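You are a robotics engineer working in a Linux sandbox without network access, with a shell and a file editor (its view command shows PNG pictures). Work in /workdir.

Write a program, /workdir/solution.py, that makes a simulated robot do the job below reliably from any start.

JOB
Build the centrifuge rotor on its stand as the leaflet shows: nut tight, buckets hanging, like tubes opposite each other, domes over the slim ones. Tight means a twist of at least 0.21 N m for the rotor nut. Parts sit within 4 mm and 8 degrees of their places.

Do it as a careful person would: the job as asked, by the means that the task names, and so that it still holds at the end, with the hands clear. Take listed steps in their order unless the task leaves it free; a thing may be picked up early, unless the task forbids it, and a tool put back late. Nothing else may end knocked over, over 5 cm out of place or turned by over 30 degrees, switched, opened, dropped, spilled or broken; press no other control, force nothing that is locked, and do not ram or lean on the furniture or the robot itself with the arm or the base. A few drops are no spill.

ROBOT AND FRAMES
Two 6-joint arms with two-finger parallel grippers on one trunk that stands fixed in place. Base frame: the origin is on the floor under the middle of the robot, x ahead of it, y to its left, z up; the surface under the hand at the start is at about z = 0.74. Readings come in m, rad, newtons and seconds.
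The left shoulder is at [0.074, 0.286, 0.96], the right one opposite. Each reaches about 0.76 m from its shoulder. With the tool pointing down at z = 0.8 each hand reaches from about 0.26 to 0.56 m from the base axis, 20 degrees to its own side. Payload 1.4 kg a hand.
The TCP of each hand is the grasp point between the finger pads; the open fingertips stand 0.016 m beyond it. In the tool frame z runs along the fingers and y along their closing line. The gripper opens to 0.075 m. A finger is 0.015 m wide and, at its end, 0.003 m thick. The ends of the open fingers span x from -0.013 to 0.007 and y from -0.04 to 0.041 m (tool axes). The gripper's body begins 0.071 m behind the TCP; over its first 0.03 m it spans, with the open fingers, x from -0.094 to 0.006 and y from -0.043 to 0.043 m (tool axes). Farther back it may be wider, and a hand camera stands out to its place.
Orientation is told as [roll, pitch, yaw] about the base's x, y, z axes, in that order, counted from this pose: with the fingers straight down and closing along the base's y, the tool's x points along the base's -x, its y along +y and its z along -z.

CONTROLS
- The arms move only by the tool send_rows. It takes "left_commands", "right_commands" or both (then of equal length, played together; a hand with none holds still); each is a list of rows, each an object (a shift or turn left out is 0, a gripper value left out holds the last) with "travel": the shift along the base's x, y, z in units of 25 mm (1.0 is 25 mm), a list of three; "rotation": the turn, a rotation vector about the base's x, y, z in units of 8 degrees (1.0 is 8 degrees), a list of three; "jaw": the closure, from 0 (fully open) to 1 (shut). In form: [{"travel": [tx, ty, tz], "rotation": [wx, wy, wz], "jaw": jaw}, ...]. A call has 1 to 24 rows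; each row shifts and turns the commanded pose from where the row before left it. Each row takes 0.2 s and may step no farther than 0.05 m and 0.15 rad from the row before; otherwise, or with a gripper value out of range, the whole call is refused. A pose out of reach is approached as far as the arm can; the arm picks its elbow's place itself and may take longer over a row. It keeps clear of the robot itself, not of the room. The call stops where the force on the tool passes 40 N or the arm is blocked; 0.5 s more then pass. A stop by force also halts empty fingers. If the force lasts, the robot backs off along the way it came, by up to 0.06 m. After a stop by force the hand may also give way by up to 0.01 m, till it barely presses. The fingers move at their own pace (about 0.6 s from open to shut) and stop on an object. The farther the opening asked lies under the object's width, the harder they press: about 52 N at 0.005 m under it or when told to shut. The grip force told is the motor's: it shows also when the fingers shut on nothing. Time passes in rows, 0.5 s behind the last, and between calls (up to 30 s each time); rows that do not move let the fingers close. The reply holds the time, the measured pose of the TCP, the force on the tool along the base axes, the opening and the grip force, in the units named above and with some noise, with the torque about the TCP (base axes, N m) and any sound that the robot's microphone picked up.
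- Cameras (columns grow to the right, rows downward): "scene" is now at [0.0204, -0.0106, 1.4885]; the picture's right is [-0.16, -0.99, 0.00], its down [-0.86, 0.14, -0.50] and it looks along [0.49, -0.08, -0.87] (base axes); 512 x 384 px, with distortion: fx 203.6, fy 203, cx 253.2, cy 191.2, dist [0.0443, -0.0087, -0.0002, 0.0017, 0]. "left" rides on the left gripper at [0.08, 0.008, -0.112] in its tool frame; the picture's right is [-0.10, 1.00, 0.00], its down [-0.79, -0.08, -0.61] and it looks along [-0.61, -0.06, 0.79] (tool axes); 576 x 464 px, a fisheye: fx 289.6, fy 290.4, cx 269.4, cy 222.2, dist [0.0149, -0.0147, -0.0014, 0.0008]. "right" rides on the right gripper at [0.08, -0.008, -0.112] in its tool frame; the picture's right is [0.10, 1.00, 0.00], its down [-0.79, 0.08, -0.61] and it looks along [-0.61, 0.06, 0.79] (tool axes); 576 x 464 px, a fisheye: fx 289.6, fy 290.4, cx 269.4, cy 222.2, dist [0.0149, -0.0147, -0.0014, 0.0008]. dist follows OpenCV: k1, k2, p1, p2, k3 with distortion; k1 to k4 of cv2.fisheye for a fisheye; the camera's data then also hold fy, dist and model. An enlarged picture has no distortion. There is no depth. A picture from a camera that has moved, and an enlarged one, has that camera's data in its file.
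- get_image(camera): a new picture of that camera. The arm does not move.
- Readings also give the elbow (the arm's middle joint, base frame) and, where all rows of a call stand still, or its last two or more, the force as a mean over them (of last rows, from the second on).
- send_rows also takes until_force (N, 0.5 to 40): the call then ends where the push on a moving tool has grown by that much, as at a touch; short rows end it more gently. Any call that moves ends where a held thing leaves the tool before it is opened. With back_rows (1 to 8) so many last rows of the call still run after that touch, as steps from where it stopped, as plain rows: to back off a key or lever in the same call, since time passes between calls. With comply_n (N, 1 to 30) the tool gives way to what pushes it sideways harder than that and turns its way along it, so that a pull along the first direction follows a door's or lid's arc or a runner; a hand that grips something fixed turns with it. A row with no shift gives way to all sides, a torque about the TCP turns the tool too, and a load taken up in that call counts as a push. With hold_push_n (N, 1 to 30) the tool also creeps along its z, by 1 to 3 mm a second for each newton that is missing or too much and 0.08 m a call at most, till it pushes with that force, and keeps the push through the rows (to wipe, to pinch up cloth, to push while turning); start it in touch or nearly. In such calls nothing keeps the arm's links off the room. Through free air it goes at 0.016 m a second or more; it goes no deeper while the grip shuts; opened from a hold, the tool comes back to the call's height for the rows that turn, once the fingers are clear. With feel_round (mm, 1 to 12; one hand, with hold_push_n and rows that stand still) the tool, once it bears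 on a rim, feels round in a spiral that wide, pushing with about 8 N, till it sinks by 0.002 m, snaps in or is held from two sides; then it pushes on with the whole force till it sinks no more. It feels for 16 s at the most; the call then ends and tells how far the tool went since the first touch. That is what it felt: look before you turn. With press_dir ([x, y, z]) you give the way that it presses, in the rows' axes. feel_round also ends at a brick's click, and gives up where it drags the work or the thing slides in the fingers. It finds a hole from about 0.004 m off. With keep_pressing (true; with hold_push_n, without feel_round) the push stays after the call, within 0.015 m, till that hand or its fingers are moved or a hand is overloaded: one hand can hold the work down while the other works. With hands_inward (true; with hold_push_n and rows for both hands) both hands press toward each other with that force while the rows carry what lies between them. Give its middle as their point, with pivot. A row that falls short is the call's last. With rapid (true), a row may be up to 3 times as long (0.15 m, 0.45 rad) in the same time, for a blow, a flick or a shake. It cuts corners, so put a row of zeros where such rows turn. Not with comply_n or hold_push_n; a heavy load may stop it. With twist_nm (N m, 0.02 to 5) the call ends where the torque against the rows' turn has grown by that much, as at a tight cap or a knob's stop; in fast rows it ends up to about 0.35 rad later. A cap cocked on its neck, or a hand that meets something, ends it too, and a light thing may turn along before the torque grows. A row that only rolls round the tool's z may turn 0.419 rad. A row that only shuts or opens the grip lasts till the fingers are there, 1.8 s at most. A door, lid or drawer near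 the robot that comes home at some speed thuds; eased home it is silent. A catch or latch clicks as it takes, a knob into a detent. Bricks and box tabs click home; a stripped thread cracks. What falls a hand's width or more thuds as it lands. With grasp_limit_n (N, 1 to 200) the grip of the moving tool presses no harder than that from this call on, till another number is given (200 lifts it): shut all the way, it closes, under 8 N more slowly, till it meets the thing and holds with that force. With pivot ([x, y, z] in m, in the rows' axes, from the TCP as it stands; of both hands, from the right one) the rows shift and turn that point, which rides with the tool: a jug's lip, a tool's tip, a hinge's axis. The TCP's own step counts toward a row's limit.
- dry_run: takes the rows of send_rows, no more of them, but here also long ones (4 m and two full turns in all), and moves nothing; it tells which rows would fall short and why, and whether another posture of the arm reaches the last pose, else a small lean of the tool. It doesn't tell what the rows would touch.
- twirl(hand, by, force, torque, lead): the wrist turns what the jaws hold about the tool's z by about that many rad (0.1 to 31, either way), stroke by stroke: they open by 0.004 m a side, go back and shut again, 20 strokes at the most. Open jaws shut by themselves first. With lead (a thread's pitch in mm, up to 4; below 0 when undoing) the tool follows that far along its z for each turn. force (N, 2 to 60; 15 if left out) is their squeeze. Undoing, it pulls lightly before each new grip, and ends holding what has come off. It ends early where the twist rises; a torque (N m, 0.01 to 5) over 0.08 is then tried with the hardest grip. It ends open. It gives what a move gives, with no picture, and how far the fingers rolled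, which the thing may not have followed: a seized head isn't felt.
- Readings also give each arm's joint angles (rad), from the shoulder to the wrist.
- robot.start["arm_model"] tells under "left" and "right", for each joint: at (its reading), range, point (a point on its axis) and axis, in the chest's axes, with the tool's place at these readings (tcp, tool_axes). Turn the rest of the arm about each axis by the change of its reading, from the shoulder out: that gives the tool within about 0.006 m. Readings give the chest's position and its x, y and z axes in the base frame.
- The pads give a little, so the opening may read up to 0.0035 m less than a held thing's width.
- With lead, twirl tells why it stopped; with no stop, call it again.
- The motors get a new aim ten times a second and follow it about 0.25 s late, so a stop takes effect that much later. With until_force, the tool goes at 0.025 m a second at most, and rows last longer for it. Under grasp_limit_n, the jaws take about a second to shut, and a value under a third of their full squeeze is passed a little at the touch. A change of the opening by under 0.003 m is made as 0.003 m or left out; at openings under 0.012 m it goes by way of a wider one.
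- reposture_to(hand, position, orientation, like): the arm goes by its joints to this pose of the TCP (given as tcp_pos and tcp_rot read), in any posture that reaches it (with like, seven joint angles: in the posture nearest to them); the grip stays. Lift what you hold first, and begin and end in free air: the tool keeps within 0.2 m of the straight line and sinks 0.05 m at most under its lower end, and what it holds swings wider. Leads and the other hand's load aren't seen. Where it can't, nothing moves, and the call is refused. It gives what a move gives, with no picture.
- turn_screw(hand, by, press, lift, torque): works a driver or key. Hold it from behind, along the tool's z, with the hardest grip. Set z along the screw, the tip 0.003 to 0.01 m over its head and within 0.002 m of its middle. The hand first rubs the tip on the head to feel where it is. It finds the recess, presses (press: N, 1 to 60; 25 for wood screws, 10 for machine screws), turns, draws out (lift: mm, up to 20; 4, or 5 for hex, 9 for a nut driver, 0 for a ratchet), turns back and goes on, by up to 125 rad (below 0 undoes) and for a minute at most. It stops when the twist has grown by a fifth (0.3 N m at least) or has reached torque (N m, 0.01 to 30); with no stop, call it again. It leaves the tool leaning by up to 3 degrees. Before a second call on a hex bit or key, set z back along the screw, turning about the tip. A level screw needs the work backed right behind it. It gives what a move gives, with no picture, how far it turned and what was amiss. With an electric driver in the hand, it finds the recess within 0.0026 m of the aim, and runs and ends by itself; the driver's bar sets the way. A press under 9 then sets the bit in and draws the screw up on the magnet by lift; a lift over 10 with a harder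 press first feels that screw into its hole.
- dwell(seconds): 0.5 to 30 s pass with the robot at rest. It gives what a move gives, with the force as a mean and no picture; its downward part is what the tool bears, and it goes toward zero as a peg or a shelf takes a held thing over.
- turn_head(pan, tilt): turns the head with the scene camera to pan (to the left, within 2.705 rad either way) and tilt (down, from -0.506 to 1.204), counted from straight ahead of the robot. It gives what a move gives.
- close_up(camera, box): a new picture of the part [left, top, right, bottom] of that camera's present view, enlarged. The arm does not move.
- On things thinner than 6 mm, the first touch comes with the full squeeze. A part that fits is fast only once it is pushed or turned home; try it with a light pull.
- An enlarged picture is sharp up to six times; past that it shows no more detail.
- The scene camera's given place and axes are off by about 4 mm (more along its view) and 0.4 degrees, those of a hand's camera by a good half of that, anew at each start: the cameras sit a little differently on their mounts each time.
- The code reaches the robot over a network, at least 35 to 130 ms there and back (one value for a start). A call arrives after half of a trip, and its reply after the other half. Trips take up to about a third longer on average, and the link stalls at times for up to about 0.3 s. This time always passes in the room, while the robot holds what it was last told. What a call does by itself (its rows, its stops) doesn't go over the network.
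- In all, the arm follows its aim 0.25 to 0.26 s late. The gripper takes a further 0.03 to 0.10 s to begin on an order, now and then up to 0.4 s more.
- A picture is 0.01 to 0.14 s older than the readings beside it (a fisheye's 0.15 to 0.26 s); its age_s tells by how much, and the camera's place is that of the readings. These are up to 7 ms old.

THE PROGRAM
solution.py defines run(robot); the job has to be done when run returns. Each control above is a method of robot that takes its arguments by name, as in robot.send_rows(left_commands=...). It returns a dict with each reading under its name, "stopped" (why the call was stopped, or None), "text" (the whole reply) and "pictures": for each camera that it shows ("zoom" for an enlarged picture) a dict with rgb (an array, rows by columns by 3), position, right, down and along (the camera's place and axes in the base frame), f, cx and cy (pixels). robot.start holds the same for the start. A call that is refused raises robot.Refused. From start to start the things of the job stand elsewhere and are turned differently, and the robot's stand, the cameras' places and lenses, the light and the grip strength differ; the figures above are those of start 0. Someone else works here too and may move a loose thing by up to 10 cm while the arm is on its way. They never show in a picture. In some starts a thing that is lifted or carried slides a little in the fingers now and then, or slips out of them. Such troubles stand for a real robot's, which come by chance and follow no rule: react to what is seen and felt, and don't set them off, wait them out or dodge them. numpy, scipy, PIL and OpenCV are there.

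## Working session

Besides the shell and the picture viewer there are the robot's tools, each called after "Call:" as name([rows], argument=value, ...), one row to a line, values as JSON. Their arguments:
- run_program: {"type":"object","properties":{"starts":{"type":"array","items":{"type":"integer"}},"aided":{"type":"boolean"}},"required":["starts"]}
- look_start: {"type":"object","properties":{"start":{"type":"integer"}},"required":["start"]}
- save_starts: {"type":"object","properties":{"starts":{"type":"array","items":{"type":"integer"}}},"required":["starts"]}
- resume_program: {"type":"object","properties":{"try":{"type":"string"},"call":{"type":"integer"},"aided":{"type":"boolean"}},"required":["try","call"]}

Start 0 reads:
t: 0.0
left_tcp_pos: [0.2711, 0.0395, 0.9724]
left_tcp_rot: [-0.002, -0.007, -0.003]
left_contact_force: [0.0, -0.2, -1.2]
left_torque: [0.0, 0.03, 0.0]
left_grip_width: 0.075
left_gripper_force: 0.1
left_joint angles: [0.798, 0.351, 0.0, 1.438, 1.346, 1.576, 0.796]
left_elbow: [0.1372, 0.2209, 1.208]
right_tcp_pos: [0.2829, -0.1768, 1.019]
right_tcp_rot: [0.005, 0.0, 0.001]
right_contact_force: [-0.1, -0.8, -0.3]
right_torque: [0.0, 0.01, 0.0]
right_grip_width: 0.075
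right_gripper_force: 0.0
right_joint angles: [0.429, 0.089, 0.0, 1.578, 1.471, 1.566, 0.428]
right_elbow: [0.0999, -0.2822, 1.2231]
chest position: [-0.0001, -0.0001, 0.96]
chest axes: [[1.0, 0.0, 0.0], [0.0, 1.0, 0.0], [0.0, 0.0, 1.0]]
head pan, tilt: [-0.157, 1.047]
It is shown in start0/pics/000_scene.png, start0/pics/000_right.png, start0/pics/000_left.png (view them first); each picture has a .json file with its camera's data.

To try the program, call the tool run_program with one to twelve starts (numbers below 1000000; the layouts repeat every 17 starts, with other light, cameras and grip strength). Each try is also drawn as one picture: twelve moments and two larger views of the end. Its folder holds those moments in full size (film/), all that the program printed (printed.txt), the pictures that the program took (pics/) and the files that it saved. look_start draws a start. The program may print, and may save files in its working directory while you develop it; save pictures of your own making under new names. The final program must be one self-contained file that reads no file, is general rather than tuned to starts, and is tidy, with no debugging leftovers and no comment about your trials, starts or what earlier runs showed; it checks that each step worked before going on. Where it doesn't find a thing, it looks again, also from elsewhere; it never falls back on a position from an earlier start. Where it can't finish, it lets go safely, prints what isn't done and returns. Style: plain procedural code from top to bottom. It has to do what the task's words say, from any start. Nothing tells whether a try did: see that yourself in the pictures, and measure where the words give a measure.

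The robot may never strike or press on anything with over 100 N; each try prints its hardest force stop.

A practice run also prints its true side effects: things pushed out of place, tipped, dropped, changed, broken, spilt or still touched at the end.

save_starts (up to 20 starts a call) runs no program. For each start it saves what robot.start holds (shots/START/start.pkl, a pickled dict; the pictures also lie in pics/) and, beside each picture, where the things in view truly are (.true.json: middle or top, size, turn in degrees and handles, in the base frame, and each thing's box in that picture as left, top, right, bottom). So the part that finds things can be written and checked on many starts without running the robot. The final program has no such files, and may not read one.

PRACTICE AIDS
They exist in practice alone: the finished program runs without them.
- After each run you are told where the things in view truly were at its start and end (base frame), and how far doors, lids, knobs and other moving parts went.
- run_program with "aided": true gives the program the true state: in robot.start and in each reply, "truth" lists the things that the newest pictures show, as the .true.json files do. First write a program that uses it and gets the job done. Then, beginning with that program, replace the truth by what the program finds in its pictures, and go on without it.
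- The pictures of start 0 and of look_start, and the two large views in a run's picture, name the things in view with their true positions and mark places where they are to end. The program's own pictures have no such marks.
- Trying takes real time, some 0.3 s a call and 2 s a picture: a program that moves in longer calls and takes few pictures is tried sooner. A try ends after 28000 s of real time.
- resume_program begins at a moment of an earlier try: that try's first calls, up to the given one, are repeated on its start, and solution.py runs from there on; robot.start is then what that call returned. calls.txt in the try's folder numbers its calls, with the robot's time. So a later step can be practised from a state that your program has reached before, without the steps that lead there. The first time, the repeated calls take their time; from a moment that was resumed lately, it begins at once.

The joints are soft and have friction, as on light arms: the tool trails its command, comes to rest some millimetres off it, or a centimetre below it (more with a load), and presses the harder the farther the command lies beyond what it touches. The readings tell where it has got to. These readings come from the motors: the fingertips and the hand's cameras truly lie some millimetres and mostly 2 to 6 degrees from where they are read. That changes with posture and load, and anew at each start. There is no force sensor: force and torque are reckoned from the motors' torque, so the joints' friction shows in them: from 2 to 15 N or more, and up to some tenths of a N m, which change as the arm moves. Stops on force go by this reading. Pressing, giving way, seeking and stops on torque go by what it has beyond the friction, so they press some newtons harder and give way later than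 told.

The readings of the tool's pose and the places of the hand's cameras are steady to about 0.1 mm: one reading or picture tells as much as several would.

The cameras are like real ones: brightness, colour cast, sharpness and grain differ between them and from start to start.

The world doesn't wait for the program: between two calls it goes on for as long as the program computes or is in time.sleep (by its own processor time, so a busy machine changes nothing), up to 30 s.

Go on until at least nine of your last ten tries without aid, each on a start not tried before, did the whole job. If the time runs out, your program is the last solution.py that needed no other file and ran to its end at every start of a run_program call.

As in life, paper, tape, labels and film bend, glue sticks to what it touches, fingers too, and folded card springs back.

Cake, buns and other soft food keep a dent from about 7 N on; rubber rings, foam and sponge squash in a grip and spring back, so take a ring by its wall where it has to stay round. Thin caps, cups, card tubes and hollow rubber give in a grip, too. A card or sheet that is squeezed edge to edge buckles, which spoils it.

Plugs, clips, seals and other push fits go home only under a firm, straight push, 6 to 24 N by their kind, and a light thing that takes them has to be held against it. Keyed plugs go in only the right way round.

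```bash
cd /workdir; ls -laR . | head -100; nproc; free -g; python3 -c "import numpy, scipy, cv2, PIL; print(numpy.__version__, scipy.__version__, cv2.__version__, PIL.__version__)"; python3 --version
```

```text
.:
total 16
drwxr-xr-x  4 agent agent 4096 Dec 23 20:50 .
drwxr-xr-x 22 root  root  4096 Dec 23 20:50 ..
drwxr-xr-x  2 agent agent 4096 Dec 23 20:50 pics
drwxr-xr-x  3 agent agent 4096 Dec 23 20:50 start0

./pics:
total 8
drwxr-xr-x 2 agent agent 4096 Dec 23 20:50 .
drwxr-xr-x 4 agent agent 4096 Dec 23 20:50 ..

./start0:
total 12
drwxr-xr-x 3 agent agent 4096 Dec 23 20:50 .
drwxr-xr-x 4 agent agent 4096 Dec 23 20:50 ..
drwxr-xr-x 2 agent agent 4096 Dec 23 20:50 pics

./start0/pics:
total 916
drwxr-xr-x 2 agent agent   4096 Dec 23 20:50 .
drwxr-xr-x 3 agent agent   4096 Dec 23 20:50 ..
-rw-r--r-- 1 agent agent    275 Jan  1  1970 000_left.json
-rw-r--r-- 1 agent agent 333100 Jan  1  1970 000_left.png
-rw-r--r-- 1 agent agent    273 Jan  1  1970 000_right.json
-rw-r--r-- 1 agent agent 330995 Jan  1  1970 000_right.png
-rw-r--r-- 1 agent agent    279 Jan  1  1970 000_scene.json
-rw-r--r-- 1 agent agent 246245 Jan  1  1970 000_scene.png
2
               total        used        free      shared  buff/cache   available
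Mem:               3           0           3           0           0           3
Swap:              0           0           0
2.3.5 1.16.1 4.12.0 12.3.0
Python 3.13.15
```

View /workdir/start0/pics/000_scene.png

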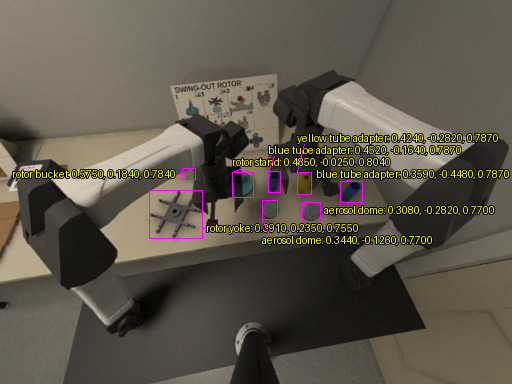

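View /workdir/start0/pics/000_right.png

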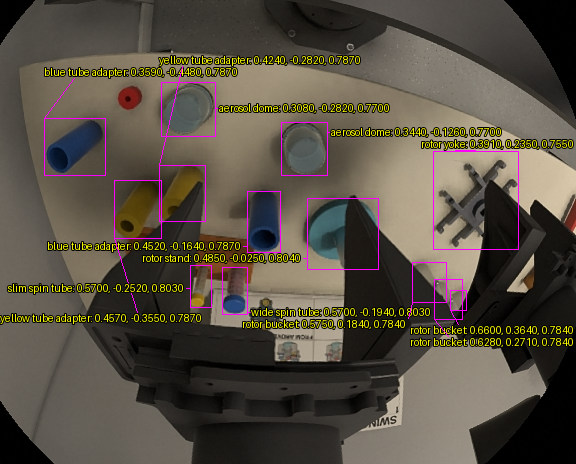

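View /workdir/start0/pics/000_left.png

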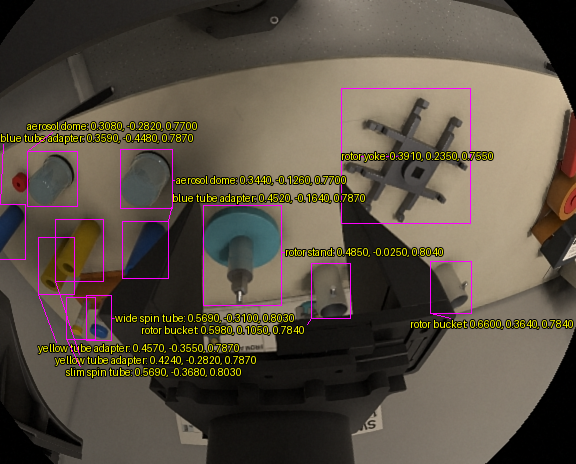

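Call:
save_starts(starts=[0,1,2,3,4,5,6,7,8,9,10,11,12,13,14,15,16])

```text
shots/0: start.pkl, pics/000_scene.true.json, pics/000_right.true.json, pics/000_left.true.json
shots/1: start.pkl, pics/000_scene.true.json, pics/000_right.true.json, pics/000_left.true.json
shots/2: start.pkl, pics/000_scene.true.json, pics/000_right.true.json, pics/000_left.true.json
shots/3: start.pkl, pics/000_scene.true.json, pics/000_right.true.json, pics/000_left.true.json
shots/4: start.pkl, pics/000_scene.true.json, pics/000_right.true.json, pics/000_left.true.json
shots/5: start.pkl, pics/000_scene.true.json, pics/000_right.true.json, pics/000_left.true.json
shots/6: start.pkl, pics/000_scene.true.json, pics/000_right.true.json, pics/000_left.true.json
shots/7: start.pkl, pics/000_scene.true.json, pics/000_right.true.json, pics/000_left.true.json
shots/8: start.pkl, pics/000_scene.true.json, pics/000_right.true.json, pics/000_left.true.json
shots/9: start.pkl, pics/000_scene.true.json, pics/000_right.true.json, pics/000_left.true.json
shots/10: start.pkl, pics/000_scene.true.json, pics/000_right.true.json, pics/000_left.true.json
shots/11: start.pkl, pics/000_scene.true.json, pics/000_right.true.json, pics/000_left.true.json
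shots/12: start.pkl, pics/000_scene.true.json, pics/000_right.true.json, pics/000_left.true.json
shots/13: start.pkl, pics/000_scene.true.json, pics/000_right.true.json, pics/000_left.true.json
shots/14: start.pkl, pics/000_scene.true.json, pics/000_right.true.json, pics/000_left.true.json
shots/15: start.pkl, pics/000_scene.true.json, pics/000_right.true.json, pics/000_left.true.json
shots/16: start.pkl, pics/000_scene.true.json, pics/000_right.true.json, pics/000_left.true.json
```

```bash
cd /workdir; cat start0/pics/*.json; echo; ls -R shots | head -30
```

```text
{"position": [0.1904, 0.0476, 1.0841], "right": [0.1002, 0.995, -0.002], "down": [0.7817, -0.0775, 0.6188], "along": [0.6155, -0.0637, -0.7855], "f": 289.6, "cx": 269.4, "cy": 222.2, "fy": 290.4, "dist": [0.0149, -0.0147, -0.0014, 0.0008], "model": "fisheye", "age_s": 0.209}{"position": [0.2025, -0.1849, 1.1309], "right": [-0.0991, 0.9951, 0.0037], "down": [0.7861, 0.076, 0.6134], "along": [0.61, 0.0637, -0.7898], "f": 289.6, "cx": 269.4, "cy": 222.2, "fy": 290.4, "dist": [0.0149, -0.0147, -0.0014, 0.0008], "model": "fisheye", "age_s": 0.248}{"position": [0.0204, -0.0106, 1.4885], "right": [-0.1571, -0.9876, 0.0], "down": [-0.8555, 0.1361, -0.4996], "along": [0.4934, -0.0785, -0.8663], "f": 203.6, "cx": 253.2, "cy": 191.2, "fy": 203.0, "dist": [0.0443, -0.0087, -0.0002, 0.0017, 0], "model": "radial", "age_s": 0.041}
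shots:
0
1
10
11
12
13
14
15
16
2
3
4
5
6
7
8
9

shots/0:
pics
start.pkl

shots/0/pics:
000_left.json
000_left.png
000_left.true.json
000_right.json
000_right.png
000_right.true.json
```

```bash
cd /workdir; for f in shots/0/pics/*.true.json; do echo $f; cat $f; echo; done; python3 -c "
import pickle
d=pickle.load(open('shots/0/start.pkl','rb'))
for k,v in d.items():
    if k=='pictures':
        for c,p in v.items(): print(c,{kk:(vv if kk!='rgb' else vv.shape) for kk,vv in p.items()})
    else: print(k,':',v)
"
```

```text
shots/0/pics/000_left.true.json
{"time_s": 0.0, "things": [{"name": "rotor stand", "centre": [0.485, -0.025, 0.804], "size": [0.12, 0.12, 0.129], "yaw": -75.0, "tilt": 0, "foot_top_z": [0.74, 0.869], "box": [203, 205, 281, 305]}, {"name": "rotor yoke", "centre": [0.391, 0.235, 0.755], "size": [0.184, 0.184, 0.03], "yaw": -115.0, "tilt": 0, "foot_top_z": [0.74, 0.77], "box": [341, 88, 470, 223]}, {"name": "rotor bucket", "centre": [0.66, 0.364, 0.784], "size": [0.05, 0.078, 0.088], "yaw": -120.0, "tilt": 0, "foot_top_z": [0.74, 0.828], "box": [430, 261, 471, 313]}, {"name": "blue tube adapter", "centre": [0.452, -0.164, 0.787], "size": [0.043, 0.043, 0.095], "yaw": -77.0, "tilt": 0, "foot_top_z": [0.74, 0.835], "box": [122, 221, 168, 278]}, {"name": "wide spin tube", "centre": [0.57, -0.194, 0.803], "size": [0.035, 0.035, 0.118], "yaw": -90.0, "tilt": 0, "foot_top_z": [0.744, 0.862]}, {"name": "rotor bucket", "centre": [0.628, 0.271, 0.784], "size": [0.05, 0.078, 0.088], "yaw": -71.0, "tilt": 0, "foot_top_z": [0.74, 0.828]}, {"name": "yellow tube adapter", "centre": [0.457, -0.355, 0.787], "size": [0.043, 0.043, 0.095], "yaw": -83.0, "tilt": 0, "foot_top_z": [0.74, 0.835], "box": [38, 237, 74, 294]}, {"name": "slim spin tube", "centre": [0.57, -0.252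, 0.803], "size": [0.022, 0.022, 0.118], "yaw": -90.0, "tilt": 0, "foot_top_z": [0.744, 0.862]}, {"name": "aerosol dome", "centre": [0.344, -0.126, 0.77], "size": [0.057, 0.056, 0.06], "yaw": -54.0, "tilt": 0, "foot_top_z": [0.74, 0.8], "box": [120, 149, 172, 208]}, {"name": "rotor bucket", "centre": [0.575, 0.184, 0.784], "size": [0.05, 0.078, 0.088], "yaw": -85.0, "tilt": 0, "foot_top_z": [0.74, 0.828]}, {"name": "blue tube adapter", "centre": [0.359, -0.448, 0.787], "size": [0.043, 0.043, 0.095], "yaw": -124.0, "tilt": 0, "foot_top_z": [0.74, 0.835], "box": [-18, 204, 25, 259]}, {"name": "wide spin tube", "centre": [0.569, -0.31, 0.803], "size": [0.035, 0.035, 0.118], "yaw": -90.0, "tilt": 0, "foot_top_z": [0.744, 0.862], "box": [86, 295, 111, 340]}, {"name": "rotor bucket", "centre": [0.598, 0.105, 0.784], "size": [0.05, 0.078, 0.088], "yaw": -92.0, "tilt": 0, "foot_top_z": [0.74, 0.828], "box": [311, 263, 350, 318]}, {"name": "yellow tube adapter", "centre": [0.424, -0.282, 0.787], "size": [0.043, 0.043, 0.095], "yaw": -92.0, "tilt": 0, "foot_top_z": [0.74, 0.835], "box": [55, 219, 103, 281]}, {"name": "slim spin tube", "centre": [0.569, -0.368, 0.803], "size": [0.022, 0.022, 0.118], "yaw": -90.0, "tilt": 0, "foot_top_z": [0.744, 0.862], "box": [66, 297, 95, 339]}, {"name": "aerosol dome", "centre": [0.308, -0.282, 0.77], "size": [0.057, 0.056, 0.06], "yaw": -98.0, "tilt": 0, "foot_top_z": [0.74, 0.8], "box": [27, 151, 77, 206]}]}
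shots/0/pics/000_right.true.json
{"time_s": 0.0, "things": [{"name": "rotor stand", "centre": [0.485, -0.025, 0.804], "size": [0.12, 0.12, 0.129], "yaw": -75.0, "tilt": 0, "foot_top_z": [0.74, 0.869], "box": [307, 198, 378, 269]}, {"name": "rotor yoke", "centre": [0.391, 0.235, 0.755], "size": [0.184, 0.184, 0.03], "yaw": -115.0, "tilt": 0, "foot_top_z": [0.74, 0.77], "box": [433, 151, 518, 249]}, {"name": "rotor bucket", "centre": [0.66, 0.364, 0.784], "size": [0.05, 0.078, 0.088], "yaw": -120.0, "tilt": 0, "foot_top_z": [0.74, 0.828], "box": [450, 290, 466, 310]}, {"name": "blue tube adapter", "centre": [0.452, -0.164, 0.787], "size": [0.043, 0.043, 0.095], "yaw": -77.0, "tilt": 0, "foot_top_z": [0.74, 0.835], "box": [247, 191, 280, 252]}, {"name": "wide spin tube", "centre": [0.57, -0.194, 0.803], "size": [0.035, 0.035, 0.118], "yaw": -90.0, "tilt": 0, "foot_top_z": [0.744, 0.862], "box": [222, 267, 247, 314]}, {"name": "rotor bucket", "centre": [0.628, 0.271, 0.784], "size": [0.05, 0.078, 0.088], "yaw": -71.0, "tilt": 0, "foot_top_z": [0.74, 0.828], "box": [434, 279, 462, 319]}, {"name": "yellow tube adapter", "centre": [0.457, -0.355, 0.787], "size": [0.043, 0.043, 0.095], "yaw": -83.0, "tilt": 0, "foot_top_z": [0.74, 0.835], "box": [114, 180, 161, 238]}, {"name": "slim spin tube", "centre": [0.57, -0.252, 0.803], "size": [0.022, 0.022, 0.118], "yaw": -90.0, "tilt": 0, "foot_top_z": [0.744, 0.862], "box": [190, 265, 211, 307]}, {"name": "aerosol dome", "centre": [0.344, -0.126, 0.77], "size": [0.057, 0.056, 0.06], "yaw": -54.0, "tilt": 0, "foot_top_z": [0.74, 0.8], "box": [281, 122, 327, 175]}, {"name": "rotor bucket", "centre": [0.575, 0.184, 0.784], "size": [0.05, 0.078, 0.088], "yaw": -85.0, "tilt": 0, "foot_top_z": [0.74, 0.828], "box": [412, 262, 446, 302]}, {"name":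 "blue tube adapter", "centre": [0.359, -0.448, 0.787], "size": [0.043, 0.043, 0.095], "yaw": -124.0, "tilt": 0, "foot_top_z": [0.74, 0.835], "box": [44, 118, 105, 175]}, {"name": "wide spin tube", "centre": [0.569, -0.31, 0.803], "size": [0.035, 0.035, 0.118], "yaw": -90.0, "tilt": 0, "foot_top_z": [0.744, 0.862]}, {"name": "rotor bucket", "centre": [0.598, 0.105, 0.784], "size": [0.05, 0.078, 0.088], "yaw": -92.0, "tilt": 0, "foot_top_z": [0.74, 0.828]}, {"name": "yellow tube adapter", "centre": [0.424, -0.282, 0.787], "size": [0.043, 0.043, 0.095], "yaw": -92.0, "tilt": 0, "foot_top_z": [0.74, 0.835], "box": [159, 165, 205, 221]}, {"name": "slim spin tube", "centre": [0.569, -0.368, 0.803], "size": [0.022, 0.022, 0.118], "yaw": -90.0, "tilt": 0, "foot_top_z": [0.744, 0.862]}, {"name": "aerosol dome", "centre": [0.308, -0.282, 0.77], "size": [0.057, 0.056, 0.06], "yaw": -98.0, "tilt": 0, "foot_top_z": [0.74, 0.8], "box": [161, 82, 215, 136]}]}
shots/0/pics/000_scene.true.json
{"time_s": 0.0, "things": [{"name": "rotor stand", "centre": [0.485, -0.025, 0.804], "size": [0.12, 0.12, 0.129], "yaw": -75.0, "tilt": 0, "foot_top_z": [0.74, 0.869], "box": [232, 172, 253, 197]}, {"name": "rotor yoke", "centre": [0.391, 0.235, 0.755], "size": [0.184, 0.184, 0.03], "yaw": -115.0, "tilt": 0, "foot_top_z": [0.74, 0.77], "box": [149, 190, 202, 238]}, {"name": "rotor bucket", "centre": [0.66, 0.364, 0.784], "size": [0.05, 0.078, 0.088], "yaw": -120.0, "tilt": 0, "foot_top_z": [0.74, 0.828]}, {"name": "blue tube adapter", "centre": [0.452, -0.164, 0.787], "size": [0.043, 0.043, 0.095], "yaw": -77.0, "tilt": 0, "foot_top_z": [0.74, 0.835], "box": [268, 171, 280, 192]}, {"name": "wide spin tube", "centre": [0.57, -0.194, 0.803], "size": [0.035, 0.035, 0.118], "yaw": -90.0, "tilt": 0, "foot_top_z":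 [0.744, 0.862]}, {"name": "rotor bucket", "centre": [0.628, 0.271, 0.784], "size": [0.05, 0.078, 0.088], "yaw": -71.0, "tilt": 0, "foot_top_z": [0.74, 0.828]}, {"name": "yellow tube adapter", "centre": [0.457, -0.355, 0.787], "size": [0.043, 0.043, 0.095], "yaw": -83.0, "tilt": 0, "foot_top_z": [0.74, 0.835]}, {"name": "slim spin tube", "centre": [0.57, -0.252, 0.803], "size": [0.022, 0.022, 0.118], "yaw": -90.0, "tilt": 0, "foot_top_z": [0.744, 0.862]}, {"name": "aerosol dome", "centre": [0.344, -0.126, 0.77], "size": [0.057, 0.056, 0.06], "yaw": -54.0, "tilt": 0, "foot_top_z": [0.74, 0.8], "box": [262, 200, 277, 219]}, {"name": "rotor bucket", "centre": [0.575, 0.184, 0.784], "size": [0.05, 0.078, 0.088], "yaw": -85.0, "tilt": 0, "foot_top_z": [0.74, 0.828], "box": [182, 168, 195, 179]}, {"name": "blue tube adapter", "centre": [0.359, -0.448, 0.787], "size": [0.043, 0.043, 0.095], "yaw": -124.0, "tilt": 0, "foot_top_z": [0.74, 0.835], "box": [340, 181, 362, 202]}, {"name": "wide spin tube", "centre": [0.569, -0.31, 0.803], "size": [0.035, 0.035, 0.118], "yaw": -90.0, "tilt": 0, "foot_top_z": [0.744, 0.862]}, {"name": "rotor bucket", "centre": [0.598, 0.105, 0.784], "size": [0.05, 0.078, 0.088], "yaw": -92.0, "tilt": 0, "foot_top_z": [0.74, 0.828]}, {"name": "yellow tube adapter", "centre": [0.424, -0.282, 0.787], "size": [0.043, 0.043, 0.095], "yaw": -92.0, "tilt": 0, "foot_top_z": [0.74, 0.835], "box": [297, 172, 311, 194]}, {"name": "slim spin tube", "centre": [0.569, -0.368, 0.803], "size": [0.022, 0.022, 0.118], "yaw": -90.0, "tilt": 0, "foot_top_z": [0.744, 0.862]}, {"name": "aerosol dome", "centre": [0.308, -0.282, 0.77], "size": [0.057, 0.056, 0.06], "yaw": -98.0, "tilt": 0, "foot_top_z": [0.74, 0.8], "box": [302, 202, 320, 221]}]}
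stopped : None
text : t: 0.0
left_tcp_pos: [0.2711, 0.0395, 0.9724]
left_tcp_rot: [-0.002, -0.007, -0.003]
left_contact_force: [0.0, -0.2, -1.2]
left_torque: [0.0, 0.03, 0.0]
left_grip_width: 0.075
left_gripper_force: 0.1
left_joint angles: [0.798, 0.351, 0.0, 1.438, 1.346, 1.576, 0.796]
left_elbow: [0.1372, 0.2209, 1.208]
right_tcp_pos: [0.2829, -0.1768, 1.019]
right_tcp_rot: [0.005, 0.0, 0.001]
right_contact_force: [-0.1, -0.8, -0.3]
right_torque: [0.0, 0.01, 0.0]
right_grip_width: 0.075
right_gripper_force: 0.0
right_joint angles: [0.429, 0.089, 0.0, 1.578, 1.471, 1.566, 0.428]
right_elbow: [0.0999, -0.2822, 1.2231]
chest position: [-0.0001, -0.0001, 0.96]
chest axes: [[1.0, 0.0, 0.0], [0.0, 1.0, 0.0], [0.0, 0.0, 1.0]]
head pan, tilt: [-0.157, 1.047]
t : 0.0
left_tcp_pos : [0.2711, 0.0395, 0.9724]
left_tcp_rot : [-0.002, -0.007, -0.003]
left_contact_force : [0.0, -0.2, -1.2]
left_torque : [0.0, 0.03, 0.0]
left_grip_width : 0.075
left_gripper_force : 0.1
left_joint angles : [0.798, 0.351, 0.0, 1.438, 1.346, 1.576, 0.796]
left_elbow : [0.1372, 0.2209, 1.208]
right_tcp_pos : [0.2829, -0.1768, 1.019]
right_tcp_rot : [0.005, 0.0, 0.001]
right_contact_force : [-0.1, -0.8, -0.3]
right_torque : [0.0, 0.01, 0.0]
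right_grip_width : 0.075
right_gripper_force : 0.0
right_joint angles : [0.429, 0.089, 0.0, 1.578, 1.471, 1.566, 0.428]
right_elbow : [0.0999, -0.2822, 1.2231]
chest position : [-0.0001, -0.0001, 0.96]
chest axes : [[1.0, 0.0, 0.0], [0.0, 1.0, 0.0], [0.0, 0.0, 1.0]]
head pan, tilt : [-0.157, 1.047]
scene {'position': array([ 0.0204, -0.0106,  1.4885]), 'right': array([-0.1571, -0.9876,  0.    ]), 'down': array([-0.8555,  0.1361, -0.4996]), 'along': array([ 0.4934, -0.0785, -0.8663]), 'f': 203.6, 'cx': 253.2, 'cy': 191.2, 'fy': 203.0, 'dist': array([ 0.0443, -0.0087, -0.0002,  0.0017,  0.    ]), 'model': 'radial', 'age_s': 0.041, 'rgb': (384, 512, 3)}
right {'position': array([ 0.2025, -0.1849,  1.1309]), 'right': array([-0.0991,  0.9951,  0.0037]), 'down': array([0.7861, 0.076 , 0.6134]), 'along': array([ 0.61  ,  0.0637, -0.7898]), 'f': 289.6, 'cx': 269.4, 'cy': 222.2, 'fy': 290.4, 'dist': array([ 0.0149, -0.0147, -0.0014,  0.0008]), 'model': 'fisheye', 'age_s': 0.248, 'rgb': (464, 576, 3)}
left {'position': array([0.1904, 0.0476, 1.0841]), 'right': array([ 0.1002,  0.995 , -0.002 ]), 'down': array([ 0.7817, -0.0775,  0.6188]), 'along': array([ 0.6155, -0.0637, -0.7855]), 'f': 289.6, 'cx': 269.4, 'cy': 222.2, 'fy': 290.4, 'dist': array([ 0.0149, -0.0147, -0.0014,  0.0008]), 'model': 'fisheye', 'age_s': 0.209, 'rgb': (464, 576, 3)}
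arm_model : {'left': {'at': [0.79796, 0.35168, 0.0, 1.43867, 1.34547, 1.57516, 0.79535], 'range': [[-2.58309, 3.01942], [-1.53589, 2.05949], [0.0, 0.0], [0.03491, 3.05433], [-1.53589, 1.53589], [0.03491, 3.10669], [-2.05949, 2.05949]], 'point': [[0.06, 0.3, -0.0409], [0.0739, 0.2857, 0.0], [0.0739, 0.2857, 0.0], [0.1374, 0.2206, 0.2478], [0.3135, 0.04, 0.2531], [0.3414, 0.0114, 0.1793], [0.3141, 0.0397, 0.1438]], 'axis': [[0.0, 0.0, -1.0], [0.7159, 0.6982, 0.0], [0.0, 0.0, 0.0], [0.7159, 0.6982, 0.0], [0.7159, 0.6982, 0.0], [0.6982, -0.7159, 0.0059], [-0.0073, 0.0011, 1.0]], 'slides': [False, False, False, False, False, False, False], 'tcp': [0.271, 0.0396, 0.0124], 'tool_axes': [[-1.0, 0.0026, -0.0073], [0.0026, 1.0, -0.0011], [0.0073, -0.0011, -1.0]]}, 'right': {'at': [0.42987, 0.08954, 0.0, 1.57743, 1.47184, 1.56591, 0.42813], 'range': [[-2.58309, 3.01942], [-1.53589, 2.05949], [0.0, 0.0], [0.03491, 3.05433], [-1.53589, 1.53589], [0.03491, 3.10669], [-2.05949, 2.05949]], 'point': [[0.06, -0.3, -0.0409], [0.0782, -0.2916, 0.0], [0.0782, -0.2916, 0.0], [0.0996, -0.2818, 0.2629], [0.3266, -0.1778, 0.2991], [0.3627, -0.1613, 0.2253], [0.3268, -0.1775, 0.1898]], 'axis': [[0.0, 0.0, 1.0], [-0.4167, 0.9091, 0.0], [0.0, 0.0, 0.0], [-0.4167, 0.9091, 0.0], [-0.4167, 0.9091, 0.0], [-0.909, -0.4167, -0.0029], [0.0006, 0.0057, -1.0]], 'slides': [False, False, False, False, False, False, False], 'tcp': [0.2829, -0.1768, 0.0588], 'tool_axes': [[-1.0, -0.0017, -0.0006], [-0.0017, 1.0, 0.0057], [0.0006, 0.0057, -1.0]]}}
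```

Call:
look_start(start=1)

```text
t: 0.0
left_tcp_pos: [0.2642, 0.0681, 0.9723]
left_tcp_rot: [-0.007, 0.0, -0.004]
left_contact_force: [0.0, 1.0, -0.4]
left_torque: [-0.02, 0.02, -0.03]
left_grip_width: 0.075
left_gripper_force: 0.1
left_joint angles: [0.749, 0.255, 0.0, 1.567, 1.314, 1.566, 0.747]
left_elbow: [0.1231, 0.2409, 1.2148]
right_tcp_pos: [0.3225, -0.2263, 0.972]
right_tcp_rot: [0.005, 0.0, 0.0]
right_contact_force: [-0.5, 1.1, 0.7]
right_torque: [0.0, 0.0, -0.02]
right_grip_width: 0.075
right_gripper_force: 0.0
right_joint angles: [0.234, 0.164, 0.0, 1.679, 1.297, 1.566, 0.234]
right_elbow: [0.1209, -0.2849, 1.2201]
chest position: [-0.0001, 0.0001, 0.96]
chest axes: [[1.0, 0.0, 0.0], [0.0, 1.0, 0.0], [0.0, 0.0, 1.0]]
head pan, tilt: [-0.166, 1.035]
pictures: runs/002_start1/pics/000_scene.png, runs/002_start1/pics/000_right.png, runs/002_start1/pics/000_left.png
```

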